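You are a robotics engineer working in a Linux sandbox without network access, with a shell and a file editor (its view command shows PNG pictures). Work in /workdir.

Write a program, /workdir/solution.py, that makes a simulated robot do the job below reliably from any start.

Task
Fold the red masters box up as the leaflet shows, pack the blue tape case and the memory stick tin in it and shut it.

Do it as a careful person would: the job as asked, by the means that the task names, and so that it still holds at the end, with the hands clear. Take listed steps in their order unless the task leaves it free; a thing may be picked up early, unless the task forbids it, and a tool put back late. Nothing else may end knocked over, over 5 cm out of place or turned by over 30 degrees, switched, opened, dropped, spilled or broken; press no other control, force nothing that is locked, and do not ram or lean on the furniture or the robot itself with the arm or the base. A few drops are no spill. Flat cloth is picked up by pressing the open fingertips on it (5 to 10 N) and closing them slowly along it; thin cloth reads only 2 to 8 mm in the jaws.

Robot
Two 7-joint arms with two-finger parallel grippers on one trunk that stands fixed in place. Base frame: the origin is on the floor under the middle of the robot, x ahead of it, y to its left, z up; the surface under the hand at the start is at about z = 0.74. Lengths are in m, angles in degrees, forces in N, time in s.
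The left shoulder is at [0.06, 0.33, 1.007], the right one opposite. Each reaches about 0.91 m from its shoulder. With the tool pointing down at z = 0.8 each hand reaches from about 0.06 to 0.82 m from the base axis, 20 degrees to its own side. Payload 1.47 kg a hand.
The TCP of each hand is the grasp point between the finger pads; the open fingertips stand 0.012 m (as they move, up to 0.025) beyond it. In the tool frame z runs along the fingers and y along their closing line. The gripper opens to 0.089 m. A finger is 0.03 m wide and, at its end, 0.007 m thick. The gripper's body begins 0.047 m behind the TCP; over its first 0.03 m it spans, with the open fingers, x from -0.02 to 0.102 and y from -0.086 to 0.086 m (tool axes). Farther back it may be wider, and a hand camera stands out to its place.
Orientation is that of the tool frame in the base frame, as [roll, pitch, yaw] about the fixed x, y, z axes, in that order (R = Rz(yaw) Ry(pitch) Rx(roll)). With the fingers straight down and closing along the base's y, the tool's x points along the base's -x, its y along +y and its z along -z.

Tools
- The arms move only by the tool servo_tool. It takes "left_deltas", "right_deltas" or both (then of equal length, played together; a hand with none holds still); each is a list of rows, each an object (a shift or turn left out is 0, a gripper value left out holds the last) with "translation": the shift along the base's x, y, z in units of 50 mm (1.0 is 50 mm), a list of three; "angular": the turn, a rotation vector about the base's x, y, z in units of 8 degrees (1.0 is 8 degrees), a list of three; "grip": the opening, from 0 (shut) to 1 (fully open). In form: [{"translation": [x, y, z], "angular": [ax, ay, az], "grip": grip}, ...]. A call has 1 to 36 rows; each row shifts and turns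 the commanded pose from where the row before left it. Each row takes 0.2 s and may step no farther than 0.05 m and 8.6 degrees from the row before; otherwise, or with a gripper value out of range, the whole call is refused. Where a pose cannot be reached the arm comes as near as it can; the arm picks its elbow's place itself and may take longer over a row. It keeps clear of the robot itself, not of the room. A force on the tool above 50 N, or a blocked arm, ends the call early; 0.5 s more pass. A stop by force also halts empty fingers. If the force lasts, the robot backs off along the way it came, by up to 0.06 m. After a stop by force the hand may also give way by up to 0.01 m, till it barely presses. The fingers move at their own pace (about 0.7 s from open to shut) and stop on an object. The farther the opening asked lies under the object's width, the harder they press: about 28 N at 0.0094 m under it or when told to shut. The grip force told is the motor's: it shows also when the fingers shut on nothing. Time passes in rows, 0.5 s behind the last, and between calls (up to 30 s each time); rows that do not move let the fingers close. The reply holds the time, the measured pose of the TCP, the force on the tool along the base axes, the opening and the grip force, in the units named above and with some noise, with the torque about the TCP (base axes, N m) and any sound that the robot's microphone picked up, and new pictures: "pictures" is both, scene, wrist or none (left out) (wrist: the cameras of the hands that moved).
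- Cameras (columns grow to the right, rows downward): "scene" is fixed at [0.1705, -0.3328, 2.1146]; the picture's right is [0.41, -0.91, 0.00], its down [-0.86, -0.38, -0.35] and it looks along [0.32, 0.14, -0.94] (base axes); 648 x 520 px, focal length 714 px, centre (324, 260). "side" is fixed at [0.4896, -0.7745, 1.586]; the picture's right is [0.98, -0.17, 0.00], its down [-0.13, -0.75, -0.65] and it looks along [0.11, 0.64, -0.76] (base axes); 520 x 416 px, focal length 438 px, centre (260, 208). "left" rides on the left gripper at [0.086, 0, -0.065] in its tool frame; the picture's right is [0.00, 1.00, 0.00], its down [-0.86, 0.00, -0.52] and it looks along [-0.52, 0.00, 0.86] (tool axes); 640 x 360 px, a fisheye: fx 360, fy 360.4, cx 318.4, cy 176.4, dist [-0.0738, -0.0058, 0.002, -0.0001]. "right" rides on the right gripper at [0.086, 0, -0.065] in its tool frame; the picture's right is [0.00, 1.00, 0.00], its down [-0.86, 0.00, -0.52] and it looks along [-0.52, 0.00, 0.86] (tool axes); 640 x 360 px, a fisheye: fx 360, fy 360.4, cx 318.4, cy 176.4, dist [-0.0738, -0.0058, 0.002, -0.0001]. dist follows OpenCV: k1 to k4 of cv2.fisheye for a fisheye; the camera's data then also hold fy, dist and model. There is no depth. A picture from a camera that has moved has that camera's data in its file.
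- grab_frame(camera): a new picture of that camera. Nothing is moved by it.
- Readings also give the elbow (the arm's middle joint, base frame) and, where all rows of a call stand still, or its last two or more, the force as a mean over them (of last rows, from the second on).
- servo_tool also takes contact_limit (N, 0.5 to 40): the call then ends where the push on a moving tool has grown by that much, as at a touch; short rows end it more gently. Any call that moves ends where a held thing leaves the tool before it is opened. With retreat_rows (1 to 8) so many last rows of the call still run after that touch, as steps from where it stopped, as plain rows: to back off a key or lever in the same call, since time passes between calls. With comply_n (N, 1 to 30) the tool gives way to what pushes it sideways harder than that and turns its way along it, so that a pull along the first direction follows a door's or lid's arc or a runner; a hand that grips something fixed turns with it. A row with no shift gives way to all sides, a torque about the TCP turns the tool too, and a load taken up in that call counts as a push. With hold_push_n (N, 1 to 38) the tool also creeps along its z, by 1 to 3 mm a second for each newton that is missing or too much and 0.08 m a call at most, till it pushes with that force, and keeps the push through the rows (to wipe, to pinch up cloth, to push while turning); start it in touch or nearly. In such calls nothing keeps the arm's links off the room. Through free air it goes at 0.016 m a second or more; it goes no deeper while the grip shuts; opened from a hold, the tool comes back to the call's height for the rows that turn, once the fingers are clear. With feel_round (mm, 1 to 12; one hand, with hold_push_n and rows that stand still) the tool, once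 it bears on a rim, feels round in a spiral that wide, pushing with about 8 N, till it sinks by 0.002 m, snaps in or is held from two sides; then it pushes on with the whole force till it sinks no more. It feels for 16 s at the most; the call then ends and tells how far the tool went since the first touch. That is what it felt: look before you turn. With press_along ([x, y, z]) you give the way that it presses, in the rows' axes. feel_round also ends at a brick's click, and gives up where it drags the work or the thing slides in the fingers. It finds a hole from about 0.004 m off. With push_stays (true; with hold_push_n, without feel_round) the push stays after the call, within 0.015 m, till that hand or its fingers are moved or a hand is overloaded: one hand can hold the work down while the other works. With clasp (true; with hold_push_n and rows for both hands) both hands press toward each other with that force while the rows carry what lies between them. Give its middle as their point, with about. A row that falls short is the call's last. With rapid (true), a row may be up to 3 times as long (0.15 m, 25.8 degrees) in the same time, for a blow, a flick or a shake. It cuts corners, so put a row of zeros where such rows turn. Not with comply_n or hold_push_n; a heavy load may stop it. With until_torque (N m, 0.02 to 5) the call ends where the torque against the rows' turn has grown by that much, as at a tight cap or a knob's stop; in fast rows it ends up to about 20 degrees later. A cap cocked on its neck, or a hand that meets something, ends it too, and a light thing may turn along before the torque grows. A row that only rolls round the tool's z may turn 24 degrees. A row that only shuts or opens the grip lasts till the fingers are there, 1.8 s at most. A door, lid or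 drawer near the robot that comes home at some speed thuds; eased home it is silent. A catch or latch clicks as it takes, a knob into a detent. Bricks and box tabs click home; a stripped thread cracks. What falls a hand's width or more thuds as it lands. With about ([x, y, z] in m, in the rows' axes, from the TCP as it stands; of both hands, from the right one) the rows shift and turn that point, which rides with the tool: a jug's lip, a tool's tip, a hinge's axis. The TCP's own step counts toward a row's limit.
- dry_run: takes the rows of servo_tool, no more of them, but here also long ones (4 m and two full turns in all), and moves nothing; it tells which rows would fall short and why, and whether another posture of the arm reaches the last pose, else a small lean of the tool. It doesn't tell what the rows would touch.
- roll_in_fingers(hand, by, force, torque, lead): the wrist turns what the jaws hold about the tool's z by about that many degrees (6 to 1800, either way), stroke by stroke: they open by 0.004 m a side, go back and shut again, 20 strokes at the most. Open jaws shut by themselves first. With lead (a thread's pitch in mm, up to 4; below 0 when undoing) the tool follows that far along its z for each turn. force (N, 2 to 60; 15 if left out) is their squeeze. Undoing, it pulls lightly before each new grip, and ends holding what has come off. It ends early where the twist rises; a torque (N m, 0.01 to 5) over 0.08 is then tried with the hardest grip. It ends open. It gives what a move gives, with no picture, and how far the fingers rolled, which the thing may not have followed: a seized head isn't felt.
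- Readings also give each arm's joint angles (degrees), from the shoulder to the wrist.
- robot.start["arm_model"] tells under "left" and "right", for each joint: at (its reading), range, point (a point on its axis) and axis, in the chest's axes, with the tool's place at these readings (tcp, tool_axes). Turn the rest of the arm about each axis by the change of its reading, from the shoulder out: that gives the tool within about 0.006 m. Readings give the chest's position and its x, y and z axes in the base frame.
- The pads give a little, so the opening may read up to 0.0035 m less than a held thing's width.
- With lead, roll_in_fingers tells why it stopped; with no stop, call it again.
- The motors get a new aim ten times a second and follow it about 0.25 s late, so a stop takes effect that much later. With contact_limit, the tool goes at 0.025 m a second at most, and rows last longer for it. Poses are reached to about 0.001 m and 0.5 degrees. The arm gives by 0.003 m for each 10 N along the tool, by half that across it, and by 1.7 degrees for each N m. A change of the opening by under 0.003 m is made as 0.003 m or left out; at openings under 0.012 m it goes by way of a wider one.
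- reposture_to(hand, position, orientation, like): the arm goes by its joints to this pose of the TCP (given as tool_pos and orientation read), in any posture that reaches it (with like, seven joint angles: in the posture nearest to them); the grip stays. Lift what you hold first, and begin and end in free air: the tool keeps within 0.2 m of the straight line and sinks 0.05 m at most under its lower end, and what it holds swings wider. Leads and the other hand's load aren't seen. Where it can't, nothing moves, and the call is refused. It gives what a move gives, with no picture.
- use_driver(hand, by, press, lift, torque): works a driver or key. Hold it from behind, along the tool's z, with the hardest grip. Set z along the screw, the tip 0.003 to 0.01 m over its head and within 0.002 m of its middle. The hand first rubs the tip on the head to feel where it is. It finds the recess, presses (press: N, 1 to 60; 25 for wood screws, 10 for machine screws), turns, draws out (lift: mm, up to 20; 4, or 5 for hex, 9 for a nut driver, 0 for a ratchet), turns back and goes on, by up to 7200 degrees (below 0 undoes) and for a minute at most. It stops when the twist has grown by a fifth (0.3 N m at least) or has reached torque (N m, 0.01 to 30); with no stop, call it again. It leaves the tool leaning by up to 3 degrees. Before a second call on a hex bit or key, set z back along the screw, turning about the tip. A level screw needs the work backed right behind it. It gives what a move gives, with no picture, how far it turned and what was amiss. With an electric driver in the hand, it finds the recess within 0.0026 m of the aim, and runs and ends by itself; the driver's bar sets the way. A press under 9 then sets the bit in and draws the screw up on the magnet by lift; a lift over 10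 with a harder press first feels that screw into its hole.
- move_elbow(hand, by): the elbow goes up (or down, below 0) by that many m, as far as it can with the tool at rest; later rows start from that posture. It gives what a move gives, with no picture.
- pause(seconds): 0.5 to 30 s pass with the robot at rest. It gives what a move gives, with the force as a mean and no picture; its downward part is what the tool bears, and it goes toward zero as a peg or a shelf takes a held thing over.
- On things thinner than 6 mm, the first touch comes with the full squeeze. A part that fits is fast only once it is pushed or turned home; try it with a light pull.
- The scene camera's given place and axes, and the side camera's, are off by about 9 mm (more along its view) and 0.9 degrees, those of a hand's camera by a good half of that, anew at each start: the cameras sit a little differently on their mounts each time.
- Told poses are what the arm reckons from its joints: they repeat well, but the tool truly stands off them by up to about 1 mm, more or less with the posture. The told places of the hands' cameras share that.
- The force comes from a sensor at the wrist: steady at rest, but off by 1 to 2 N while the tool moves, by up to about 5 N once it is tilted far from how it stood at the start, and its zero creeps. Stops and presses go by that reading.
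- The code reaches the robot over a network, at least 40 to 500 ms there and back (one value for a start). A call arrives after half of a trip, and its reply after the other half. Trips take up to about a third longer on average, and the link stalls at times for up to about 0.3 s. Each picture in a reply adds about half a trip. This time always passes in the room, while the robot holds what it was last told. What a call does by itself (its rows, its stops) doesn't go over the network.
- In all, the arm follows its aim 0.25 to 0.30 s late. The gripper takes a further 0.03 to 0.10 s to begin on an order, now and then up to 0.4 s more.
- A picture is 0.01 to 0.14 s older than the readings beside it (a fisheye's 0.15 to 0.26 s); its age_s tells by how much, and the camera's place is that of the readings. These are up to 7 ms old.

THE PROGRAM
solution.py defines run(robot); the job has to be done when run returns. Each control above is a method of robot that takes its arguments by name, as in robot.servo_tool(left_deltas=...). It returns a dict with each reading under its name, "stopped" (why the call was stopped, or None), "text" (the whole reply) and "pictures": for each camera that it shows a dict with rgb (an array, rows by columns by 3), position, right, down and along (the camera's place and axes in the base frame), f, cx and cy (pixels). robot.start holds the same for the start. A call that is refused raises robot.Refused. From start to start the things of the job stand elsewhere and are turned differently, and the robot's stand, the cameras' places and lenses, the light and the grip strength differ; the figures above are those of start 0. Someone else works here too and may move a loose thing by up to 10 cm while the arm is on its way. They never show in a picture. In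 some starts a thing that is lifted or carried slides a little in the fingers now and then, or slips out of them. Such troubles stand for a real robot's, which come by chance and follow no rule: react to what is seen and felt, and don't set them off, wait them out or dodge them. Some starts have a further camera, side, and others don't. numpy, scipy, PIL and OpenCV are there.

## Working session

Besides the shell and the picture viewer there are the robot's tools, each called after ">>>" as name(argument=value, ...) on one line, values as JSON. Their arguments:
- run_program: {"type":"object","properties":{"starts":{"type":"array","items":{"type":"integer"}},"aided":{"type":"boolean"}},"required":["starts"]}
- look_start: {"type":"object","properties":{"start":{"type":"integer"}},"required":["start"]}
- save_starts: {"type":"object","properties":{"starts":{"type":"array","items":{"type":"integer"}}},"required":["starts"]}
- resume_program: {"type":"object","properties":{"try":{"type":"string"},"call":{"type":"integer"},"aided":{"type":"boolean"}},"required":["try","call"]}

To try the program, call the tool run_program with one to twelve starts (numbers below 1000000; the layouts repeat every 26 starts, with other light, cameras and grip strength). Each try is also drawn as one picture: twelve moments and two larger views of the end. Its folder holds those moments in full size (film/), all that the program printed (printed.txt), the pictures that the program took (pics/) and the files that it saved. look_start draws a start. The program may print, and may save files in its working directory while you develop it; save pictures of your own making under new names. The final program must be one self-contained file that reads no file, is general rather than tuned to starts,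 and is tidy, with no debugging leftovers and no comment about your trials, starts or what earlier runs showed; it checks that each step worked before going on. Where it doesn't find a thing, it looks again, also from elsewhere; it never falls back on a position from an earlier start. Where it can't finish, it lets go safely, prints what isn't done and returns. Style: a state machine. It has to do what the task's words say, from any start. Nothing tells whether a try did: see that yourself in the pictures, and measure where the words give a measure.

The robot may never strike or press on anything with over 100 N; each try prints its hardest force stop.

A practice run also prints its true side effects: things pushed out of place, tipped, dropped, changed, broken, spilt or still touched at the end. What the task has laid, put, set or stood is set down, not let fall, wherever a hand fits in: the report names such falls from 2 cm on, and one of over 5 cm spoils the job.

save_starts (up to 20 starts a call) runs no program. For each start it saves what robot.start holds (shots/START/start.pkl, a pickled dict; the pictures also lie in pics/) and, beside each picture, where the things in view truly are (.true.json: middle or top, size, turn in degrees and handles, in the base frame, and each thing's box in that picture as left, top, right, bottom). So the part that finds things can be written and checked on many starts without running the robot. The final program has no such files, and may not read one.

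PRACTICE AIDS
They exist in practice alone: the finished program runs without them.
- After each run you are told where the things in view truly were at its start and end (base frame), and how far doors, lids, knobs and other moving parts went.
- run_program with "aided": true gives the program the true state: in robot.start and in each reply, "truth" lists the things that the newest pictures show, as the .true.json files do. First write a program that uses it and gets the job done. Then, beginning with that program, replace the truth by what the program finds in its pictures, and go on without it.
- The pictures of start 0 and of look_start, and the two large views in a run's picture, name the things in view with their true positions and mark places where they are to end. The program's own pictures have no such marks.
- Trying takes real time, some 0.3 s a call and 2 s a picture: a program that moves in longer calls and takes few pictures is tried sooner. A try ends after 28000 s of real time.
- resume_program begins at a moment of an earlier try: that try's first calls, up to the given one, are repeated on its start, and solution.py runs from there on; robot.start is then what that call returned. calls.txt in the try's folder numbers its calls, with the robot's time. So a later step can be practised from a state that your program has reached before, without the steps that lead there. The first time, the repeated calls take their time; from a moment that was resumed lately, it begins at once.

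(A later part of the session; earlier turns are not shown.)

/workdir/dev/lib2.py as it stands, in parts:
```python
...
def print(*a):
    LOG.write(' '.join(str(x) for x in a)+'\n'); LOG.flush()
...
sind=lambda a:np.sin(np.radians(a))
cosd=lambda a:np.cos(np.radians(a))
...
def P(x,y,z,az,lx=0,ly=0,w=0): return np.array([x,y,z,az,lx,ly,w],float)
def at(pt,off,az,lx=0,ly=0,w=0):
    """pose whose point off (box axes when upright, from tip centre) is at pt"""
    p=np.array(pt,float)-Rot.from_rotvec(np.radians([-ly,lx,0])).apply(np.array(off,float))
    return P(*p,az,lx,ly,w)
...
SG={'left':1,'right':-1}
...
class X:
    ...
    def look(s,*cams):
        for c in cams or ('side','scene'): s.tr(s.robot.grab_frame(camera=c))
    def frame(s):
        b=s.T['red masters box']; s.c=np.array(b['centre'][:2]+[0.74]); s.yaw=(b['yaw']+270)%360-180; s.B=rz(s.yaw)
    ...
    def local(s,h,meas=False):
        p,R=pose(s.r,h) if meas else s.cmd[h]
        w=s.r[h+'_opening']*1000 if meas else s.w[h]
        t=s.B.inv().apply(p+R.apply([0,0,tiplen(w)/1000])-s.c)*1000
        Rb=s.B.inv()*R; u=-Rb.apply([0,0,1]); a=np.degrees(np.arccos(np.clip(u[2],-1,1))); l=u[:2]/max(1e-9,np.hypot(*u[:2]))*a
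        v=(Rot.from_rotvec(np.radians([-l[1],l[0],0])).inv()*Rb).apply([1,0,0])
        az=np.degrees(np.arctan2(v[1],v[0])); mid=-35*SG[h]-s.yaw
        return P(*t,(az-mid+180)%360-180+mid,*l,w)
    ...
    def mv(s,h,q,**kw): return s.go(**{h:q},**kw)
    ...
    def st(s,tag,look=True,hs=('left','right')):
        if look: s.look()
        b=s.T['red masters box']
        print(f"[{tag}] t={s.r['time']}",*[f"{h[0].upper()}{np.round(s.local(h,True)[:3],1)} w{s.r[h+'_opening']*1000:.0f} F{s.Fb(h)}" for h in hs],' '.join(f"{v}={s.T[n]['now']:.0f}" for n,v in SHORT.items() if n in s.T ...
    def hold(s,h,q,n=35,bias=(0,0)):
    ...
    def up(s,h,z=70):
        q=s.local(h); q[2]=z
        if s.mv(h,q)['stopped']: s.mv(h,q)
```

>>> resume_program(try="014_start25", call=90, aided=true)

```text
start 25: the program ran to its end; ended at 175 s after 45 calls; force stops 0; side effects: mb box is still touched; picture: runs/021_start25/film.png
truly, at the start (base frame, m): red masters box middle [0.56, -0.007, 0.741], turned -96.0 degrees; blue tape case middle [0.416, 0.279, 0.748], turned -84.0 degrees; red masters box inside top [0.562, -0.007, 0.743], turned -96.0 degrees; memory stick tin middle [0.495, -0.238, 0.748], turned -86.0 degrees; red masters box right front ear middle [0.458, -0.108, 0.741], turned to 0.0 degrees (shut 90.0, open 0.0); red masters box right side middle [0.549, -0.117, 0.741], turned to 0.0 degrees (shut 90.0, open 0.0); red masters box right back ear middle [0.639, -0.126, 0.741], turned to 0.0 degrees (shut 90.0, open 0.0); red masters box left front ear middle [0.479, 0.112, 0.741], turned to 0.0 degrees (shut 90.0, open 0.0); red masters box front wall middle [0.469, 0.002, 0.741], turned to -0.0 degrees (shut 90.0, open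 0.0); red masters box wall top middle [0.447, 0.004, 0.741], turned to 0.0 degrees (shut 90.0, open 0.0); red masters box inner wall middle [0.425, 0.006, 0.741], turned to 0.0 degrees (shut 90.0, open 0.0); red masters box left side middle [0.571, 0.103, 0.741], turned to 0.0 degrees (shut 90.0, open 0.0); red masters box back wall middle [0.65, -0.016, 0.741], turned to 0.0 degrees (shut 90.0, open 0.0); red masters box right lid wing middle [0.728, -0.125, 0.741], turned to 0.0 degrees (shut 90.0, open 0.0); red masters box left back ear middle [0.66, 0.094, 0.741], turned to 0.0 degrees (shut 90.0, open 0.0); box leaflet middle [0.776, -0.38, 0.873], turned -74.0 degrees
truly, at the end (base frame, m): red masters box middle [0.576, -0.003, 0.741], turned -96.0 degrees; blue tape case middle [0.416, 0.279, 0.748], turned -84.0 degrees; red masters box inside top [0.577, -0.004, 0.743], turned -96.0 degrees; memory stick tin middle [0.495, -0.238, 0.748], turned -86.0 degrees; red masters box right back ear middle [0.636, -0.088, 0.767], turned to 87.6 degrees (shut 90.0, open 0.0); red masters box right side middle [0.565, -0.101, 0.759], turned to 70.0 degrees (shut 90.0, open 0.0); red masters box back wall middle [0.666, -0.013, 0.741], turned to 0.1 degrees (shut 90.0, open 0.0); red masters box inner wall middle [0.458, 0.009, 0.766], turned to 5.3 degrees (shut 90.0, open 0.0); red masters box right front ear middle [0.497, -0.071, 0.767], turned to 84.5 degrees (shut 90.0, open 0.0); red masters box left front ear middle [0.514, 0.079, 0.767], turned to 85.9 degrees (shut 90.0, open 0.0); red masters box wall top middle [0.465, 0.009, 0.745], turned to 66.3 degrees (shut 90.0, open 0.0); red masters box front wall middle [0.485, 0.006, 0.742], turned to 0.7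 degrees (shut 90.0, open 0.0); red masters box left back ear middle [0.654, 0.066, 0.766], turned to 84.4 degrees (shut 90.0, open 0.0); red masters box left side middle [0.586, 0.094, 0.76], turned to 70.8 degrees (shut 90.0, open 0.0); red masters box right lid wing middle [0.742, -0.123, 0.742], turned to 0.0 degrees (shut 90.0, open 0.0); red masters box lid middle [0.751, -0.023, 0.742], turned to -0.1 degrees (shut 90.0, open 0.0)
truly, parts that move: red masters box right front ear turns from 90 (shut) to 0 (open) degrees: 0 at the start, 0 to 87.3 on the way, 84.5 at the end; red masters box right side turns from 90 (shut) to 0 (open) degrees: 0 at the start, 0 to 70 on the way, 70 at the end; red masters box right back ear turns from 90 (shut) to 0 (open) degrees: 0 at the start, 0 to 87.6 on the way, 87.6 at the end; red masters box left front ear turns from 90 (shut) to 0 (open) degrees: 0 at the start, 0 to 87.6 on the way, 85.9 at the end; red masters box front wall turns from 90 (shut) to 0 (open) degrees: -0 at the start, -0.1 to 12.5 on the way, 0.7 at the end; red masters box wall top turns from 90 (shut) to 0 (open) degrees: 0 at the start, 0 to 125.6 on the way, 66.3 at the end; red masters box inner wall turns from 90 (shut) to 0 (open) degrees: 0 at the start, 0 to 17.5 on the way, 5.3 at the end; red masters box left side turns from 90 (shut) to 0 (open) degrees: 0 at the start, 0 to 70.8 on the way, 70.8 at the end
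```

```bash
cd /workdir && ./L 220
```

```text
/workdir/runs/021_start25
[hold] t=140.5 L[-101.    99.1   70. ] w0 F[-0.2 -0.1  0.2] R[ 29.7 -56.5   1.9] w27 F[-0.4 -2.2 33.8] LS=71 RS=70 LF=86 RF=84 LB=84 RB=88 [2. 2. 1.] -96.0 0
z0 0.8976160050170701
[pre] t=147.7 L[-114.7   12.2    2.9] w73 F[-15.    1.9   5.1] R[ 28.2 -58.7   1.9] w27 F[-0.  -2.2 34.3] LS=71 RS=70 LF=86 RF=84 LB=84 RB=88 [1. 0. 1.] -96.0 0
[lifted] t=151.1 L[-90.2  13.2  40.5] w73 F[-10.9   5.6  11.5] R[ 29.1 -58.6   1.9] w27 F[ 1.  -1.7 33.9] LS=71 RS=70 LF=86 RF=84 LB=84 RB=88 WT=48 IW=18 [2. 0. 1.] -96.0 0
[rel] t=154.0 L[-129.1   11.9   16. ] w70 F[-0.3 -0.1  0. ] R[ 29.1 -58.6   1.9] w27 F[ 0.8 -1.6 34.5] LS=71 RS=70 LF=86 RF=84 LB=84 RB=88 WT=21 IW=5 [2. 0. 1.] -96.0 0
[up] t=155.7 L[-118.4   11.6   16. ] w70 F[-0.2 -0.   0.1] R[ 29.1 -58.6   1.9] w27 F[ 0.8 -1.4 34.1] LS=71 RS=70 LF=86 RF=84 LB=84 RB=88 WT=21 IW=5 [2. 0. 1.] -96.0 0
[up] t=157.4 L[-113.8   12.1   24.5] w70 F[-0.1  0.1  0.1] R[ 29.1 -58.7   1.9] w27 F[ 0.9 -1.5 34.1] LS=71 RS=70 LF=86 RF=84 LB=84 RB=88 WT=21 IW=5 [2. 0. 1.] -96.0 0
[up] t=159.4 L[-109.3   12.4   33.7] w70 F[-1.8  1.1 -0.1] R[ 29.1 -58.7   1.9] w27 F[ 0.9 -1.5 34. ] LS=71 RS=70 LF=86 RF=84 LB=84 RB=88 FW=3 WT=25 IW=6 [2. 0. 1.] -96.0 0
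[up] t=161.4 L[-101.5   11.8   43. ] w70 F[-3.4  0.4  0.4] R[ 29.1 -58.6   1.9] w27 F[ 1.  -1.4 34.1] LS=71 RS=70 LF=86 RF=84 LB=84 RB=88 FW=6 WT=34 IW=9 [2. 0. 1.] -96.0 0
[up] t=163.5 L[-89.1  11.4  48.8] w71 F[-3.7  0.5  1.4] R[ 29.2 -58.6   1.9] w27 F[ 0.8 -1.4 34.4] LS=71 RS=70 LF=86 RF=84 LB=84 RB=88 FW=9 WT=46 IW=14 [2. 0. 1.] -96.0 0
[up] t=165.8 L[-72.   11.2  48.7] w71 F[-4.  -0.   1.4] R[ 29.2 -58.6   1.9] w27 F[ 1.  -1.4 34.1] LS=71 RS=70 LF=86 RF=84 LB=84 RB=88 FW=12 WT=67 IW=15 [2. 0. 1.] -96.0 0
[up] t=167.9 L[-56.3  11.1  42.5] w70 F[-3.8 -1.   0.3] R[ 29.2 -58.6   1.9] w27 F[ 1.1 -1.4 34. ] LS=71 RS=70 LF=86 RF=84 LB=84 RB=88 FW=12 WT=91 IW=14 [2. 0. 1.] -96.0 0
[up] t=170.1 L[-41.7  10.9  35.9] w71 F[-3.5  0.   1. ] R[ 29.2 -58.6   1.9] w27 F[ 1.1 -1.4 34.3] LS=71 RS=70 LF=86 RF=85 LB=84 RB=88 FW=10 WT=116 IW=14 [3. 0. 1.] -96.0 0
[up] t=171.8 L[-35.5  12.1  33.1] w70 F[-5.5  1.8  2.5] R[ 29.7 -58.4   1.7] w27 F[ 3.  -0.4 33.1] LS=71 RS=70 LF=86 RF=86 LB=84 RB=88 FW=5 WT=126 IW=12 [3. 0. 1.] -96.0 0
[rel] t=174.7 L[-89.8  12.5  94.8] w70 F[-0.1 -0.3  0.2] R[ 29.3 -58.5   1.7] w27 F[ 1.2 -1.4 33.8] LS=71 RS=70 LF=86 RF=84 LB=84 RB=88 FW=1 WT=66 IW=5 [3. 0. 1.] -96.0 0
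```

```bash
cd /workdir && cat > dev/e5.py <<'E'
def front(x,h,y=12):
    g=SG[h]; az=90*g
    T=lambda px,z,w=0,lx=0:at([px,g*y,z],[w/2+7,0,0],az,lx,0,w)   # outer tip corner of rear finger
    U=lambda px,z,w=0,lx=0:at([px,g*y,z],[w/2,0,0],az,lx,0,w)
    x.mv(h,[T(-160,60),T(-160,4)],still=1)
    x.mv(h,T(-160,-6),step=2,contact_limit=2)
    z0=x.local(h,True)[2]; print('z0',z0)
    x.mv(h,T(-140,z0+0.1),step=4,still=2)
    x.st('pre',False)
    x.mv(h,[T(px,z) for px,z in ((-139,8),(-137,16),(-133,24),(-127,30),(-120,33),(-106,34))],step=4)
    x.st('lifted')
    x.mv(h,[T(-145,34),T(-160,30),T(-160,12,0,-40)],step=15)
    x.st('rel'); print(x.r[h+'_joint angles'])
    for px,z in ((-135,12),(-126,13),(-120,22),(-110,30),(-98,32),(-85,30),(-72,30)):
        x.mv(h,T(px,z,0,-40),step=5)
        x.st('up')
    x.mv(h,[T(-72,36,0,-30),T(-70,45,0,-20),T(-66,55,0,-10)],step=5); x.st('top')
    r=27
    for f,w in ((30,0),(50,10),(70,25),(90,40)):
        x.mv(h,T(-68+r*sind(f)-1.5*cosd(f)+4*f/90,40+r*cosd(f)+2*sind(f),w),step=6,still=1); x.st(f'roll {f}')
    for f,w in ((105,45),(120,40),(135,30),(150,22),(165,16),(180,11)):
        x.mv(h,U(-65+(r-3)*sind(f)-1.5*cosd(f),39.5+(r-3)*cosd(f)+1.5*sind(f),w),step=4,still=2); x.st(f'roll {f}')
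    q=x.local(h); q[6]=35; x.mv(h,q,still=2); x.st('open'); x.up(h,70); x.st('up')
def run(robot):
    x=X(robot)
    x.look(); x.frame()
    x.hold('right',P(30,-58,0,-90,w=25),bias=(-6,0)); x.st('hold'); x.frame()
    front(x,'left')
E
cat dev/lib2.py dev/steps.py dev/e5.py > solution.py
```

```text
(no output)
```

>>> resume_program(try="014_start25", call=90, aided=true)

```text
start 25: the program ran to its end; ended at 198 s after 75 calls; force stops 0; side effects: mb box is still touched; picture: runs/022_start25/film.png
truly, at the start (base frame, m): red masters box middle [0.56, -0.007, 0.741], turned -96.0 degrees; blue tape case middle [0.416, 0.279, 0.748], turned -84.0 degrees; red masters box inside top [0.562, -0.007, 0.743], turned -96.0 degrees; memory stick tin middle [0.495, -0.238, 0.748], turned -86.0 degrees; red masters box right front ear middle [0.458, -0.108, 0.741], turned to 0.0 degrees (shut 90.0, open 0.0); red masters box right side middle [0.549, -0.117, 0.741], turned to 0.0 degrees (shut 90.0, open 0.0); red masters box right back ear middle [0.639, -0.126, 0.741], turned to 0.0 degrees (shut 90.0, open 0.0); red masters box left front ear middle [0.479, 0.112, 0.741], turned to 0.0 degrees (shut 90.0, open 0.0); red masters box front wall middle [0.469, 0.002, 0.741], turned to -0.0 degrees (shut 90.0, open 0.0); red masters box wall top middle [0.447, 0.004, 0.741], turned to 0.0 degrees (shut 90.0, open 0.0); red masters box inner wall middle [0.425, 0.006, 0.741], turned to 0.0 degrees (shut 90.0, open 0.0); red masters box left side middle [0.571, 0.103, 0.741], turned to 0.0 degrees (shut 90.0, open 0.0); red masters box back wall middle [0.65, -0.016, 0.741], turned to 0.0 degrees (shut 90.0, open 0.0); red masters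 box right lid wing middle [0.728, -0.125, 0.741], turned to 0.0 degrees (shut 90.0, open 0.0); red masters box left back ear middle [0.66, 0.094, 0.741], turned to 0.0 degrees (shut 90.0, open 0.0); box leaflet middle [0.776, -0.38, 0.873], turned -74.0 degrees
truly, at the end (base frame, m): red masters box middle [0.577, -0.004, 0.741], turned -96.0 degrees; blue tape case middle [0.416, 0.279, 0.748], turned -84.0 degrees; red masters box inside top [0.579, -0.004, 0.743], turned -96.0 degrees; memory stick tin middle [0.495, -0.238, 0.748], turned -86.0 degrees; red masters box right side middle [0.566, -0.101, 0.759], turned to 70.0 degrees (shut 90.0, open 0.0); red masters box right back ear middle [0.637, -0.088, 0.767], turned to 87.6 degrees (shut 90.0, open 0.0); red masters box inner wall middle [0.463, 0.009, 0.771], turned to 38.7 degrees (shut 90.0, open 0.0); red masters box front wall middle [0.487, 0.007, 0.744], turned to 8.1 degrees (shut 90.0, open 0.0); red masters box back wall middle [0.667, -0.014, 0.741], turned to 0.1 degrees (shut 90.0, open 0.0); red masters box wall top middle [0.466, 0.009, 0.75], turned to 41.5 degrees (shut 90.0, open 0.0); red masters box left front ear middle [0.516, 0.079, 0.767], turned to 85.9 degrees (shut 90.0, open 0.0); red masters box right front ear middle [0.498, -0.071, 0.767], turned to 84.5 degrees (shut 90.0, open 0.0); red masters box left side middle [0.588, 0.094, 0.76], turned to 70.8 degrees (shut 90.0, open 0.0); red masters box left back ear middle [0.655, 0.065, 0.766], turned to 84.4 degrees (shut 90.0, open 0.0); red masters box right lid wing middle [0.743, -0.124, 0.742], turned to 0.0 degrees (shut 90.0, open 0.0); red masters box lid middle [0.752, -0.023, 0.742], turned to -0.1 degrees (shut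 90.0, open 0.0)
truly, parts that move: red masters box right front ear turns from 90 (shut) to 0 (open) degrees: 0 at the start, 0 to 88.8 on the way, 84.5 at the end; red masters box right side turns from 90 (shut) to 0 (open) degrees: 0 at the start, 0 to 70 on the way, 70 at the end; red masters box right back ear turns from 90 (shut) to 0 (open) degrees: 0 at the start, 0 to 87.6 on the way, 87.6 at the end; red masters box left front ear turns from 90 (shut) to 0 (open) degrees: 0 at the start, 0 to 88.8 on the way, 85.9 at the end; red masters box front wall turns from 90 (shut) to 0 (open) degrees: -0 at the start, -0 to 22.9 on the way, 8.1 at the end; red masters box wall top turns from 90 (shut) to 0 (open) degrees: 0 at the start, 0 to 81.6 on the way, 41.5 at the end; red masters box inner wall turns from 90 (shut) to 0 (open) degrees: 0 at the start, 0 to 75.1 on the way, 38.7 at the end; red masters box left side turns from 90 (shut) to 0 (open) degrees: 0 at the start, 0 to 70.8 on the way, 70.8 at the end
```

```bash
cd /workdir && ./L 220
```

```text
/workdir/runs/022_start25
[hold] t=141.2 L[-101.    99.1   70. ] w0 F[-0.2 -0.2  0.2] R[ 29.  -56.3   1.6] w28 F[-1.3 -2.5 35. ] LS=71 RS=70 LF=86 RF=84 LB=84 RB=88 [2. 1. 1.] -96.0 0
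z0 0.27894796403293837
[pre] t=148.4 L[-156.5   12.     0.3] w0 F[-16.7   2.6   8.1] R[ 27.6 -57.6   1.6] w27 F[-1.2 -2.4 34.7] LS=71 RS=70 LF=86 RF=84 LB=84 RB=88 [1. 0. 1.] -96.0 0
[lifted] t=152.5 L[-114.    11.5   34.6] w0 F[-4.   1.2  2.6] R[ 29.3 -57.5   1.5] w27 F[ 0.9 -1.6 34.1] LS=71 RS=70 LF=86 RF=84 LB=84 RB=88 FW=3 WT=24 IW=75 [3. 0. 1.] -96.0 0
[rel] t=156.2 L[-164.7   12.1    7.5] w0 F[ 0.2  0.1 -0.4] R[ 29.3 -57.5   1.5] w27 F[ 1.5 -1.1 32.9] LS=71 RS=70 LF=86 RF=84 LB=84 RB=88 FW=1 WT=10 IW=37 [3. 0. 1.] -96.0 0
[119.7, 45.4, -68.1, 151.8, -23.9, -16.4, 176.5]
[up] t=158.5 L[-139.7   12.     7.2] w0 F[-0.2 -0.   0. ] R[ 29.3 -57.5   1.5] w27 F[ 1.  -1.5 34.4] LS=71 RS=70 LF=86 RF=84 LB=84 RB=88 FW=1 WT=10 IW=37 [3. 0. 1.] -96.0 0
[up] t=160.2 L[-131.3   12.1    8.8] w0 F[-2.   0.2 -0.4] R[ 29.3 -57.5   1.5] w27 F[ 0.9 -1.6 34.3] LS=71 RS=70 LF=86 RF=84 LB=84 RB=88 FW=3 WT=12 IW=42 [3. 0. 1.] -96.0 0
[up] t=162.1 L[-125.    12.2   17.1] w0 F[-2.2 -0.9 -1.6] R[ 29.3 -57.5   1.5] w27 F[ 1.  -1.3 34.1] LS=71 RS=70 LF=86 RF=84 LB=84 RB=88 FW=10 WT=15 IW=48 [3. 0. 1.] -96.0 0
[up] t=164.1 L[-115.4   12.3   24.9] w0 F[-3.7  0.3 -1.3] R[ 29.3 -57.5   1.5] w27 F[ 1.  -1.4 34.2] LS=71 RS=70 LF=86 RF=84 LB=84 RB=88 FW=17 WT=19 IW=57 [3. 0. 1.] -96.0 0
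[up] t=166.0 L[-106.6   12.3   28.3] w0 F[-10.    0.6   2.9] R[ 29.4 -57.5   1.5] w27 F[ 1.3 -1.3 34. ] LS=71 RS=70 LF=86 RF=84 LB=84 RB=88 FW=23 WT=26 IW=71 [3. 0. 1.] -96.0 0
[up] t=167.9 L[-90.8  11.7  26.5] w0 F[-5.9 -0.2  3.2] R[ 29.7 -57.7   1.5] w27 F[ 1.6 -1.3 33.8] LS=71 RS=70 LF=86 RF=84 LB=84 RB=88 FW=13 WT=71 IW=68 [4. 0. 1.] -96.0 0
[up] t=169.8 L[-76.7  11.7  27.6] w0 F[-3.9 -0.3  3.1] R[ 29.7 -57.6   1.5] w27 F[ 1.7 -1.4 33.9] LS=71 RS=70 LF=89 RF=89 LB=84 RB=88 FW=11 WT=82 IW=71 [4. 0. 1.] -96.0 0
[top] t=173.2 L[-72.4  11.6  53.9] w0 F[ 0.  -0.2  0.2] R[ 29.8 -57.6   1.5] w27 F[ 1.5 -1.  34. ] LS=71 RS=70 LF=86 RF=84 LB=84 RB=88 FW=8 WT=42 IW=39 [4. 0. 1.] -96.0 0
[roll 30] t=175.5 L[-62.6  11.9  62.9] w0 F[-0.1 -0.1  0.2] R[ 29.8 -57.6   1.5] w27 F[ 1.7 -1.4 33.7] LS=71 RS=70 LF=86 RF=84 LB=84 RB=88 FW=8 WT=42 IW=39 [4. 0. 1.] -96.0 0
[roll 50] t=177.4 L[-58.9  11.7  57.9] w10 F[0.  0.  0.2] R[ 29.8 -57.6   1.5] w27 F[ 1.6 -1.2 33.8] LS=71 RS=70 LF=86 RF=84 LB=84 RB=88 FW=8 WT=42 IW=39 [4. 0. 1.] -96.0 0
[roll 70] t=179.3 L[-60.2  11.6  50. ] w25 F[-0.1 -0.1  0.2] R[ 29.8 -57.6   1.5] w27 F[ 1.6 -1.2 33.8] LS=71 RS=70 LF=86 RF=84 LB=84 RB=88 FW=8 WT=42 IW=39 [4. 0. 1.] -96.0 0
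[roll 90] t=181.2 L[-64.8  11.8  40.5] w40 F[ 0.1 -0.1  0.3] R[ 29.8 -57.6   1.5] w27 F[ 1.7 -1.1 33.8] LS=71 RS=70 LF=86 RF=84 LB=84 RB=88 FW=8 WT=42 IW=39 [4. 0. 1.] -96.0 0
[roll 105] t=183.3 L[-64.4  11.7  33.3] w45 F[-0.  -0.   0.1] R[ 29.7 -57.6   1.5] w27 F[ 1.8 -1.3 33.8] LS=71 RS=70 LF=86 RF=84 LB=84 RB=88 FW=8 WT=42 IW=39 [4. 0. 1.] -96.0 0
[roll 120] t=185.5 L[-64.4  11.9  27.9] w42 F[-0.1 -0.1  0.2] R[ 29.7 -57.6   1.4] w27 F[ 1.7 -1.2 33.8] LS=71 RS=70 LF=86 RF=84 LB=84 RB=88 FW=8 WT=42 IW=39 [4. 0. 1.] -96.0 0
[roll 135] t=187.6 L[-62.7  12.2  22.2] w30 F[ 0.  -0.   0.1] R[ 29.7 -57.6   1.4] w27 F[ 1.8 -1.2 33.7] LS=71 RS=70 LF=86 RF=84 LB=84 RB=88 FW=8 WT=42 IW=39 [4. 0. 1.] -96.0 0
[roll 150] t=189.7 L[-63.4  12.1  18.6] w22 F[-0.2 -0.1  0. ] R[ 29.7 -57.6   1.4] w27 F[ 1.8 -1.2 33.8] LS=71 RS=70 LF=86 RF=84 LB=84 RB=88 FW=8 WT=42 IW=39 [4. 0. 1.] -96.0 0
[roll 165] t=191.7 L[-66.5  11.9  15.1] w16 F[-0.1 -0.1  0. ] R[ 29.7 -57.6   1.4] w27 F[ 1.8 -1.2 33.8] LS=71 RS=70 LF=86 RF=84 LB=84 RB=88 FW=8 WT=42 IW=39 [4. 0. 1.] -96.0 0
[roll 180] t=193.6 L[-70.3  12.   14. ] w11 F[-0.1 -0.   0. ] R[ 29.7 -57.6   1.4] w27 F[ 1.8 -1.2 33.8] LS=71 RS=70 LF=86 RF=84 LB=84 RB=88 FW=8 WT=42 IW=39 [4. 0. 1.] -96.0 0
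[open] t=195.8 L[-69.4  12.2  13.8] w35 F[-0.1  0.   0.2] R[ 29.7 -57.6   1.4] w27 F[ 1.8 -1.2 33.8] LS=71 RS=70 LF=86 RF=84 LB=84 RB=88 FW=8 WT=42 IW=39 [4. 0. 1.] -96.0 0
[up] t=197.5 L[-70.7  12.4  68. ] w35 F[-0.2  0.2  0.2] R[ 29.7 -57.6   1.5] w27 F[ 1.9 -1.4 33.4] LS=71 RS=70 LF=86 RF=84 LB=84 RB=88 FW=8 WT=42 IW=39 [4. 0. 1.] -96.0 0
```

```bash
cd /workdir && cat > dev/e5.py <<'E'
def front(x,h,y=12):
    g=SG[h]; az=90*g; w=60
    T=lambda px,z,lx=-5:at([px,g*y,z],[-w/2,0,0],az,lx,0,w)   # pad tip corner of the outer finger
    x.mv(h,[T(-160,60),T(-160,4)],still=1)
    x.mv(h,T(-160,-6),step=2,contact_limit=2)
    z0=x.local(h,True)[2]-T(0,0)[2]; print('z0',z0)
    x.mv(h,T(-141,z0+0.1),step=4,still=2)
    x.st('pre',False)
    x.mv(h,[T(px,z) for px,z in ((-140,8),(-138,16),(-134,24),(-128,30),(-121,33),(-110,33))],step=4)
    x.st('lifted')
    x.mv(h,[T(-148,33,0),T(-148,12,0),P(-113,g*y,14,az,w=60)],step=12)
    x.st('rel')
    x.mv(h,[P(-113,g*y,14,az,w=w) for w in (45,30,15,0)],still=3)
    x.st('pinch'); print(x.r[h+'_grasp_force'],x.r[h+'_opening'])
    for aa in ((10,20,30),(40,50,60),(70,80,90)):
        x.mv(h,[P(-71.5-42*cosd(a)+np.interp(a,[0,90],[0,3]),g*y,1.5+42*sind(a)+np.interp(a,[0,90],[12.5,10]),az,w=0) for a in aa],step=5)
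        x.st('up')
    x.mv(h,[P(-90,g*y,55,az,w=50)],step=10,still=2); x.st('rel')
    x.mv(h,[P(-95,g*y,95,az,w=50),P(-150,g*y,95,az,w=0)]); x.st('rel')
def roll(x,h,y=12):
    g=SG[h]; az=90*g
    T=lambda px,z,w=0,lx=0:at([px,g*y,z],[w/2+7,0,0],az,lx,0,w)   # outer tip corner of rear finger
    U=lambda px,z,w=0,lx=0:at([px,g*y,z],[w/2,0,0],az,lx,0,w)
    x.mv(h,[T(-135,45)]); 
    for px,z in ((-105,48),(-85,53),(-70,57)):
        x.mv(h,T(px,z),step=6);x.st('push')
    r=27
    for f,w in ((30,0),(50,10),(70,25),(90,40)):
        x.mv(h,T(-68+r*sind(f)-1.5*cosd(f)+4*f/90,40+r*cosd(f)+2*sind(f),w),step=6,still=1); x.st(f'roll {f}')
    for f,w in ((105,45),(120,40),(135,30),(150,22),(165,16),(180,11)):
        x.mv(h,U(-65+(r-3)*sind(f)-1.5*cosd(f),39.5+(r-3)*cosd(f)+1.5*sind(f),w),step=4,still=2); x.st(f'roll {f}')
    q=x.local(h); q[6]=35; x.mv(h,q,still=2); x.st('open'); x.up(h,70); x.st('up')
def run(robot):
    x=X(robot)
    x.look(); x.frame()
    x.hold('right',P(30,-58,0,-90,w=25),bias=(-6,0)); x.st('hold'); x.frame()
    front(x,'left'); x.frame(); roll(x,'left')
E
cat dev/lib2.py dev/steps.py dev/e5.py > solution.py
```

```text
(no output)
```

>>> resume_program(try="014_start25", call=90, aided=true)

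```text
start 25: the program ran to its end; ended at 205 s after 79 calls; force stops 0; side effects: mb box is still touched; mb box inner is still touched; picture: runs/023_start25/film.png
truly, at the start (base frame, m): red masters box middle [0.56, -0.007, 0.741], turned -96.0 degrees; blue tape case middle [0.416, 0.279, 0.748], turned -84.0 degrees; red masters box inside top [0.562, -0.007, 0.743], turned -96.0 degrees; memory stick tin middle [0.495, -0.238, 0.748], turned -86.0 degrees; red masters box right front ear middle [0.458, -0.108, 0.741], turned to 0.0 degrees (shut 90.0, open 0.0); red masters box right side middle [0.549, -0.117, 0.741], turned to 0.0 degrees (shut 90.0, open 0.0); red masters box right back ear middle [0.639, -0.126, 0.741], turned to 0.0 degrees (shut 90.0, open 0.0); red masters box left front ear middle [0.479, 0.112, 0.741], turned to 0.0 degrees (shut 90.0, open 0.0); red masters box front wall middle [0.469, 0.002, 0.741], turned to -0.0 degrees (shut 90.0, open 0.0); red masters box wall top middle [0.447, 0.004, 0.741], turned to 0.0 degrees (shut 90.0, open 0.0); red masters box inner wall middle [0.425, 0.006, 0.741], turned to 0.0 degrees (shut 90.0, open 0.0); red masters box left side middle [0.571, 0.103, 0.741], turned to 0.0 degrees (shut 90.0, open 0.0); red masters box back wall middle [0.65, -0.016, 0.741], turned to 0.0 degrees (shut 90.0, open 0.0); red masters box right lid wing middle [0.728, -0.125, 0.741], turned to 0.0 degrees (shut 90.0, open 0.0); red masters box left back ear middle [0.66, 0.094, 0.741], turned to 0.0 degrees (shut 90.0, open 0.0); box leaflet middle [0.776, -0.38, 0.873], turned -74.0 degrees
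truly, at the end (base frame, m): red masters box middle [0.575, -0.003, 0.741], turned -96.0 degrees; blue tape case middle [0.416, 0.279, 0.748], turned -84.0 degrees; red masters box inside top [0.577, -0.004, 0.743], turned -96.0 degrees; memory stick tin middle [0.495, -0.238, 0.748], turned -86.0 degrees; red masters box inner wall middle [0.485, 0.006, 0.798], turned to 31.1 degrees (shut 90.0, open 0.0); red masters box right back ear middle [0.636, -0.088, 0.767], turned to 87.6 degrees (shut 90.0, open 0.0); red masters box right side middle [0.565, -0.101, 0.76], turned to 70.2 degrees (shut 90.0, open 0.0); red masters box wall top middle [0.483, 0.006, 0.777], turned to 13.1 degrees (shut 90.0, open 0.0); red masters box front wall middle [0.494, 0.005, 0.758], turned to 57.8 degrees (shut 90.0, open 0.0); red masters box left front ear middle [0.514, 0.079, 0.767], turned to 85.9 degrees (shut 90.0, open 0.0); red masters box back wall middle [0.665, -0.013, 0.741], turned to 0.1 degrees (shut 90.0, open 0.0); red masters box right front ear middle [0.497, -0.071, 0.767], turned to 84.5 degrees (shut 90.0, open 0.0); red masters box left side middle [0.586, 0.094, 0.76], turned to 70.4 degrees (shut 90.0, open 0.0); red masters box left back ear middle [0.653, 0.066, 0.766], turned to 84.4 degrees (shut 90.0, open 0.0); red masters box right lid wing middle [0.742, -0.123, 0.742], turned to 0.0 degrees (shut 90.0, open 0.0); red masters box lid middle [0.75, -0.022, 0.742], turned to -0.1 degrees (shut 90.0, open 0.0)
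truly, parts that move: red masters box right front ear turns from 90 (shut) to 0 (open) degrees: 0 at the start, 0 to 116.3 on the way, 84.5 at the end; red masters box right side turns from 90 (shut) to 0 (open) degrees: 0 at the start, 0 to 72.7 on the way, 70.2 at the end; red masters box right back ear turns from 90 (shut) to 0 (open) degrees: 0 at the start, 0 to 87.6 on the way, 87.6 at the end; red masters box left front ear turns from 90 (shut) to 0 (open) degrees: 0 at the start, 0 to 116.5 on the way, 85.9 at the end; red masters box front wall turns from 90 (shut) to 0 (open) degrees: -0 at the start, -0 to 96.9 on the way, 57.8 at the end; red masters box wall top turns from 90 (shut) to 0 (open) degrees: 0 at the start, 0 to 28.9 on the way, 13.1 at the end; red masters box inner wall turns from 90 (shut) to 0 (open) degrees: 0 at the start, -5.3 to 65.7 on the way, 31.1 at the end; red masters box left side turns from 90 (shut) to 0 (open) degrees: 0 at the start, 0 to 72.7 on the way, 70.4 at the end
```

```bash
cd /workdir && ./L 220
```

```text
/workdir/runs/023_start25
[hold] t=140.5 L[-101.    99.1   70. ] w0 F[-0.2 -0.1  0.2] R[ 29.7 -56.5   1.9] w27 F[-0.4 -2.2 33.8] LS=71 RS=70 LF=86 RF=84 LB=84 RB=88 [2. 2. 1.] -96.0 0
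z0 0.5920302477491051
[pre] t=148.3 L[-119.8   12.3    2.7] w64 F[-15.8   2.6   6.5] R[ 28.1 -58.7   1.9] w27 F[-0.3 -2.3 34.4] LS=71 RS=70 LF=86 RF=84 LB=84 RB=88 [ 0. -1.  1.] -96.0 0
[lifted] t=152.2 L[-81.4  11.7  36.7] w61 F[-4.6  1.2  3.6] R[ 29.  -58.8   1.8] w27 F[ 1.  -1.8 34.2] LS=71 RS=70 LF=86 RF=84 LB=84 RB=88 WT=29 IW=66 [ 2. -1.  1.] -96.0 0
[rel] t=155.0 L[-112.6   11.6   14.4] w60 F[-0.2 -0.1  0.2] R[ 29.1 -58.8   1.8] w27 F[ 1.  -1.7 34. ] LS=71 RS=70 LF=86 RF=84 LB=84 RB=88 FW=1 WT=13 IW=32 [ 2. -1.  1.] -96.0 0
[pinch] t=158.1 L[-113.7   11.3   14.7] w3 F[-2.6  0.6  2.7] R[ 29.1 -58.7   1.8] w27 F[ 1.1 -1.7 34. ] LS=71 RS=70 LF=86 RF=84 LB=84 RB=88 FW=2 WT=26 IW=62 [ 2. -1.  1.] -96.0 0
24.8 0.0033
[up] t=160.6 L[-107.6   11.3   33. ] w3 F[-2.8 -1.6 -2.2] R[ 29.1 -58.7   1.8] w27 F[ 1.  -1.7 34.1] LS=71 RS=70 LF=86 RF=84 LB=84 RB=88 FW=27 WT=21 IW=42 [ 2. -1.  1.] -96.0 0
[up] t=163.1 L[-92.5  11.2  48.7] w3 F[-4.8 -0.7 -0.5] R[ 29.1 -58.7   1.8] w27 F[ 1.3 -1.5 33.9] LS=71 RS=70 LF=86 RF=84 LB=84 RB=88 FW=57 WT=12 IW=21 [ 2. -1.  1.] -96.0 0
[up] t=165.7 L[-69.3  11.1  55.1] w3 F[-4.8 -0.9  2.9] R[ 29.1 -58.6   1.8] w27 F[ 1.4 -1.4 33.8] LS=71 RS=70 LF=89 RF=89 LB=84 RB=88 FW=89 WT=7 IW=-5 [ 2. -1.  1.] -96.0 0
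[rel] t=168.0 L[-89.6  11.4  54.8] w50 F[0.1 0.  0.1] R[ 29.1 -58.6   1.8] w27 F[ 1.1 -1.6 34.1] LS=71 RS=70 LF=86 RF=84 LB=84 RB=88 FW=44 WT=12 IW=13 [ 2. -1.  1.] -96.0 0
[rel] t=170.0 L[-150.3   11.2   95.8] w0 F[-0.2 -0.1  0.1] R[ 29.1 -58.6   1.8] w27 F[ 1.4 -1.9 34. ] LS=71 RS=70 LF=86 RF=84 LB=84 RB=88 FW=44 WT=12 IW=13 [ 2. -1.  1.] -96.0 0
[push] t=173.7 L[-111.3   12.    47.8] w0 F[-1.  -0.3  0.2] R[ 27.  -57.9   1.8] w27 F[ 1.3 -1.5 34. ] LS=71 RS=70 LF=86 RF=84 LB=84 RB=88 FW=56 WT=14 IW=17 [0. 0. 1.] -96.0 0
[push] t=175.8 L[-91.5  11.6  53.6] w0 F[-1.8 -0.9  0.7] R[ 27.  -57.9   1.8] w27 F[ 1.2 -1.5 33.9] LS=71 RS=70 LF=86 RF=84 LB=84 RB=88 FW=74 WT=15 IW=18 [0. 0. 1.] -96.0 0
[push] t=177.7 L[-75.7  11.9  57.8] w0 F[-1.8  0.   0.4] R[ 27.  -57.9   1.8] w27 F[ 1.2 -1.6 33.9] LS=71 RS=70 LF=88 RF=88 LB=84 RB=88 FW=85 WT=16 IW=20 [0. 0. 1.] -96.0 0
   ! left hand out of reach, approached as far as the arm can: row 3 (row 3: the arm would meet the other arm; short by 0.004 m and 0.0 degrees)
[roll 30] t=179.6 L[-64.8  12.1  63.3] w0 F[-1.6 -0.2  0.6] R[ 27.  -57.9   1.8] w27 F[ 1.2 -1.5 33.9] LS=71 RS=70 LF=91 RF=91 LB=84 RB=88 FW=89 WT=17 IW=23 [0. 0. 1.] -96.0 0
   ! left hand out of reach, approached as far as the arm can: row 2 (row 2: the arm would meet the other arm; short by 0.004 m and 0.0 degrees)
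[roll 50] t=181.9 L[-64.6  12.1  62.2] w10 F[-1.7 -0.3  0.6] R[ 27.  -57.9   1.8] w27 F[ 1.4 -1.4 34. ] LS=71 RS=70 LF=96 RF=96 LB=84 RB=88 FW=92 WT=18 IW=25 [0. 0. 1.] -96.0 0
[roll 70] t=184.0 L[-57.8  12.3  53.9] w26 F[-1.5  0.2  4. ] R[ 27.1 -57.8   1.8] w26 F[ 1.9 -1.1 33.7] LS=71 RS=70 LF=92 RF=92 LB=84 RB=88 FW=89 WT=23 IW=40 [0. 0. 1.] -96.0 0
[roll 90] t=185.9 L[-59.6  12.1  47. ] w42 F[1.  0.8 6.8] R[ 27.  -57.9   1.8] w27 F[ 1.4 -1.4 33.9] LS=71 RS=71 LF=94 RF=94 LB=84 RB=88 FW=90 WT=22 IW=49 [0. 0. 1.] -96.0 0
[roll 105] t=188.1 L[-58.7  12.   40.2] w47 F[1.5 0.7 7. ] R[ 27.  -57.9   1.8] w27 F[ 1.4 -1.4 33.9] LS=72 RS=72 LF=88 RF=88 LB=84 RB=88 FW=86 WT=24 IW=57 [0. 0. 1.] -96.0 0
[roll 120] t=190.2 L[-58.8  11.5  35.2] w42 F[1.5 0.2 8.6] R[ 27.  -57.9   1.8] w27 F[ 1.5 -1.3 33.8] LS=72 RS=72 LF=88 RF=88 LB=84 RB=88 FW=86 WT=23 IW=64 [0. 0. 1.] -96.0 0
[roll 135] t=192.8 L[-59.4  10.9  29.9] w33 F[-3.8  1.1 11.6] R[ 27.  -57.9   1.8] w27 F[ 1.6 -1.3 33.7] LS=73 RS=73 LF=105 RF=105 LB=84 RB=88 FW=95 WT=22 IW=46 [-0.  1.  1.] -96.0 0
[roll 150] t=195.5 L[-60.2  10.6  27.1] w30 F[-4.2  1.4 12.9] R[ 27.  -57.9   1.8] w27 F[ 1.7 -1.2 33.6] LS=71 RS=71 LF=116 RF=116 LB=84 RB=88 FW=97 WT=20 IW=43 [-0.  1.  1.] -96.0 0
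[roll 165] t=197.4 L[-60.4  10.5  26.7] w30 F[-1.1  0.5 14.1] R[ 27.  -57.9   1.8] w27 F[ 1.7 -1.3 33.6] LS=71 RS=71 LF=115 RF=115 LB=84 RB=88 FW=97 WT=21 IW=43 [-0.  1.  1.] -96.0 0
[roll 180] t=199.3 L[-61.7  10.2  26.7] w30 F[ 1.5  0.7 15. ] R[ 27.  -57.9   1.8] w27 F[ 1.7 -1.3 33.7] LS=71 RS=71 LF=106 RF=106 LB=84 RB=88 FW=95 WT=24 IW=44 [-0.  1.  1.] -96.0 0
[open] t=202.6 L[-65.8  10.8  20.1] w39 F[ 0.1 -1.4  5.8] R[ 27.  -57.8   1.8] w27 F[ 1.6 -1.3 33.9] LS=70 RS=70 LF=92 RF=92 LB=84 RB=88 FW=88 WT=22 IW=49 [-0.  1.  1.] -96.0 0
   ! left hand out of reach, approached as far as the arm can: row 2 (row 2: the arm would meet the other arm; short by 0.005 m and 0.0 degrees)
[up] t=204.3 L[-67.9  12.4  65. ] w36 F[-0.3  0.1  0.1] R[ 27.1 -57.8   1.8] w27 F[ 1.7 -1.4 33.8] LS=70 RS=70 LF=86 RF=84 LB=84 RB=88 FW=57 WT=13 IW=31 [-0.  1.  1.] -96.0 0
```

```bash
cd /workdir && ls runs/023_start25/film runs/023_start25/pics | head -80; sed -n 125,170p runs/023_start25/calls.txt; cat runs/023_start25/calls.txt | wc -l
```

```text
runs/023_start25/film:
00_134s.png
01_141s.png
02_155s.png
03_161s.png
04_169s.png
05_174s.png
06_180s.png
07_185s.png
08_191s.png
09_196s.png
10_203s.png
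11_205s.png

runs/023_start25/pics:
114_side.json
114_side.png
115_scene.json
115_scene.png
118_side.json
118_side.png
119_scene.json
119_scene.png
125_side.json
125_side.png
126_scene.json
126_scene.png
128_side.json
128_side.png
129_scene.json
129_scene.png
131_side.json
131_side.png
132_scene.json
132_scene.png
134_side.json
134_side.png
135_scene.json
135_scene.png
137_side.json
137_side.png
138_scene.json
138_scene.png
140_side.json
140_side.png
141_scene.json
141_scene.png
143_side.json
143_side.png
144_scene.json
144_scene.png
146_side.json
146_side.png
147_scene.json
147_scene.png
150_side.json
150_side.png
151_scene.json
151_scene.png
153_side.json
153_side.png
154_scene.json
154_scene.png
156_side.json
156_side.png
157_scene.json
157_scene.png
159_side.json
159_side.png
160_scene.json
160_scene.png
162_side.json
162_side.png
163_scene.json
163_scene.png
165_side.json
165_side.png
166_scene.json
166_scene.png
168_side.json
125 173.7 s servo_tool
126 173.9 s grab_frame
127 174.2 s grab_frame
128 175.8 s servo_tool
129 176.0 s grab_frame
130 176.3 s grab_frame
131 177.7 s servo_tool
132 177.9 s grab_frame
133 178.2 s grab_frame
134 179.6 s servo_tool
135 179.8 s grab_frame
136 180.1 s grab_frame
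137 181.9 s servo_tool
138 182.1 s grab_frame
139 182.4 s grab_frame
140 184.0 s servo_tool
141 184.2 s grab_frame
142 184.5 s grab_frame
143 185.9 s servo_tool
144 186.1 s grab_frame
145 186.4 s grab_frame
146 188.1 s servo_tool
147 188.3 s grab_frame
148 188.5 s grab_frame
149 190.2 s servo_tool
150 190.4 s grab_frame
151 190.7 s grab_frame
152 192.8 s servo_tool
153 193.0 s grab_frame
154 193.3 s grab_frame
155 195.5 s servo_tool
156 195.7 s grab_frame
157 196.0 s grab_frame
158 197.4 s servo_tool
159 197.6 s grab_frame
160 197.9 s grab_frame
161 199.3 s servo_tool
162 199.5 s grab_frame
163 199.8 s grab_frame
164 202.6 s servo_tool
165 202.8 s grab_frame
166 203.1 s grab_frame
167 204.3 s servo_tool
168 204.5 s grab_frame
169 204.8 s grab_frame
169
```

View /workdir/runs/023_start25/film.png

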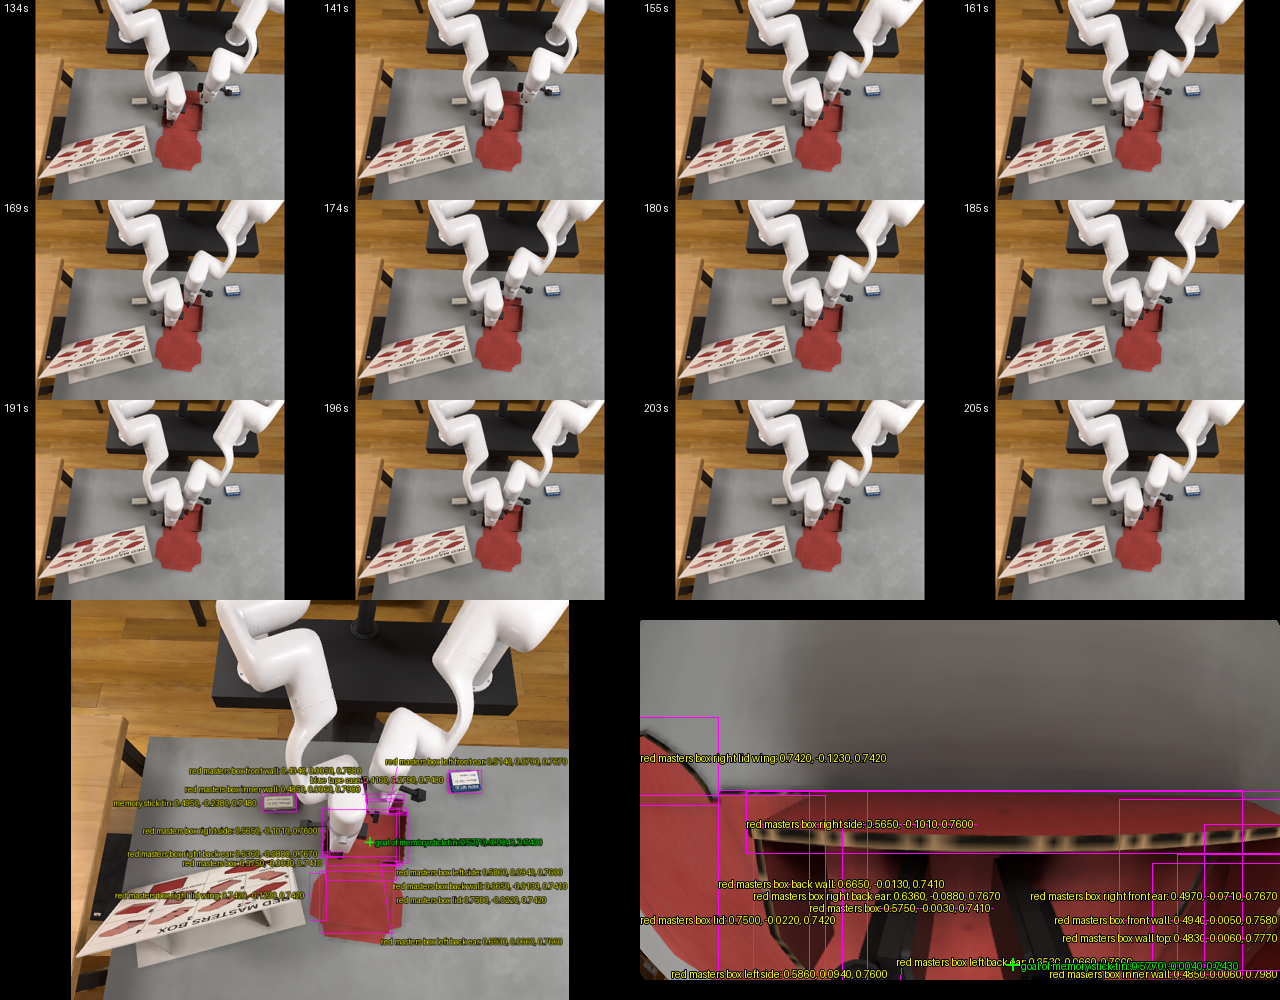

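```bash
cd /workdir
cp dev/e5.py dev/e5_front.py
cat > dev/e6.py <<'E'
def run(robot):
    x=X(robot)
    x.look(); x.frame(); h='left'; y=12; g=1; az=90
    T=lambda px,z,w=0,lx=0:at([px,g*y,z],[w/2+7,0,0],az,lx,0,w)   # outer tip corner of rear finger
    x.w['left']=0
    x.st('0'); robot.grab_frame(camera='left')
    r=27
    for f,w in ((50,0),(70,0),(90,0),(105,0)):
        x.mv(h,T(-68+r*sind(f)-1.5*cosd(f)+4*f/90,40+r*cosd(f)+2*sind(f),w),step=6,still=1,pictures='wrist'); x.st(f'roll {f}')
E
cat dev/lib2.py dev/e6.py > solution.py
```

```text
(no output)
```

>>> resume_program(try="023_start25", call=133, aided=true)

```text
start 25: the program ran to its end; ended at 189 s after 17 calls; force stops 1, the hardest at 51 N; side effects: mb box is still touched; mb box inner is still touched; picture: runs/024_start25/film.png
truly, at the start (base frame, m): red masters box middle [0.56, -0.007, 0.741], turned -96.0 degrees; blue tape case middle [0.416, 0.279, 0.748], turned -84.0 degrees; red masters box inside top [0.562, -0.007, 0.743], turned -96.0 degrees; memory stick tin middle [0.495, -0.238, 0.748], turned -86.0 degrees; red masters box right front ear middle [0.458, -0.108, 0.741], turned to 0.0 degrees (shut 90.0, open 0.0); red masters box right side middle [0.549, -0.117, 0.741], turned to 0.0 degrees (shut 90.0, open 0.0); red masters box right back ear middle [0.639, -0.126, 0.741], turned to 0.0 degrees (shut 90.0, open 0.0); red masters box left front ear middle [0.479, 0.112, 0.741], turned to 0.0 degrees (shut 90.0, open 0.0); red masters box front wall middle [0.469, 0.002, 0.741], turned to -0.0 degrees (shut 90.0, open 0.0); red masters box wall top middle [0.447, 0.004, 0.741], turned to 0.0 degrees (shut 90.0, open 0.0); red masters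 box inner wall middle [0.425, 0.006, 0.741], turned to 0.0 degrees (shut 90.0, open 0.0); red masters box left side middle [0.571, 0.103, 0.741], turned to 0.0 degrees (shut 90.0, open 0.0); red masters box back wall middle [0.65, -0.016, 0.741], turned to 0.0 degrees (shut 90.0, open 0.0); red masters box right lid wing middle [0.728, -0.125, 0.741], turned to 0.0 degrees (shut 90.0, open 0.0); red masters box left back ear middle [0.66, 0.094, 0.741], turned to 0.0 degrees (shut 90.0, open 0.0); box leaflet middle [0.776, -0.38, 0.873], turned -74.0 degrees
truly, at the end (base frame, m): red masters box middle [0.583, -0.006, 0.741], turned -99.0 degrees; blue tape case middle [0.416, 0.279, 0.748], turned -84.0 degrees; red masters box inside top [0.585, -0.007, 0.743], turned -99.0 degrees; memory stick tin middle [0.495, -0.238, 0.748], turned -86.0 degrees; red masters box inner wall middle [0.54, 0.0, 0.788], turned to 41.5 degrees (shut 90.0, open 0.0); red masters box wall top middle [0.52, 0.003, 0.782], turned to 28.0 degrees (shut 90.0, open 0.0); red masters box right back ear middle [0.64, -0.093, 0.767], turned to 87.6 degrees (shut 90.0, open 0.0); red masters box right side middle [0.569, -0.103, 0.76], turned to 70.3 degrees (shut 90.0, open 0.0); red masters box front wall middle [0.516, 0.004, 0.76], turned to 98.6 degrees (shut 90.0, open 0.0); red masters box left front ear middle [0.539, 0.08, 0.766], turned to 117.1 degrees (shut 90.0, open 0.0); red masters box right front ear middle [0.515, -0.075, 0.766], turned to 117.1 degrees (shut 90.0, open 0.0); red masters box back wall middle [0.673, -0.02, 0.742], turned to 0.0 degrees (shut 90.0, open 0.0); red masters box left side middle [0.598, 0.09, 0.76], turned to 70.4 degrees (shut 90.0, open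 0.0); red masters box left back ear middle [0.665, 0.059, 0.766], turned to 84.3 degrees (shut 90.0, open 0.0); red masters box right lid wing middle [0.745, -0.133, 0.742], turned to 0.0 degrees (shut 90.0, open 0.0); red masters box lid middle [0.758, -0.033, 0.742], turned to -0.0 degrees (shut 90.0, open 0.0)
truly, parts that move: red masters box right front ear turns from 90 (shut) to 0 (open) degrees: 0 at the start, 0 to 117.1 on the way, 117.1 at the end; red masters box right side turns from 90 (shut) to 0 (open) degrees: 0 at the start, 0 to 70.3 on the way, 70.3 at the end; red masters box right back ear turns from 90 (shut) to 0 (open) degrees: 0 at the start, 0 to 87.6 on the way, 87.6 at the end; red masters box left front ear turns from 90 (shut) to 0 (open) degrees: 0 at the start, 0 to 117.1 on the way, 117.1 at the end; red masters box front wall turns from 90 (shut) to 0 (open) degrees: -0 at the start, -0 to 98.9 on the way, 98.6 at the end; red masters box wall top turns from 90 (shut) to 0 (open) degrees: 0 at the start, 0 to 28.9 on the way, 28 at the end; red masters box inner wall turns from 90 (shut) to 0 (open) degrees: 0 at the start, -5.3 to 65.7 on the way, 41.5 at the end; red masters box left side turns from 90 (shut) to 0 (open) degrees: 0 at the start, 0 to 70.8 on the way, 70.4 at the end
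```

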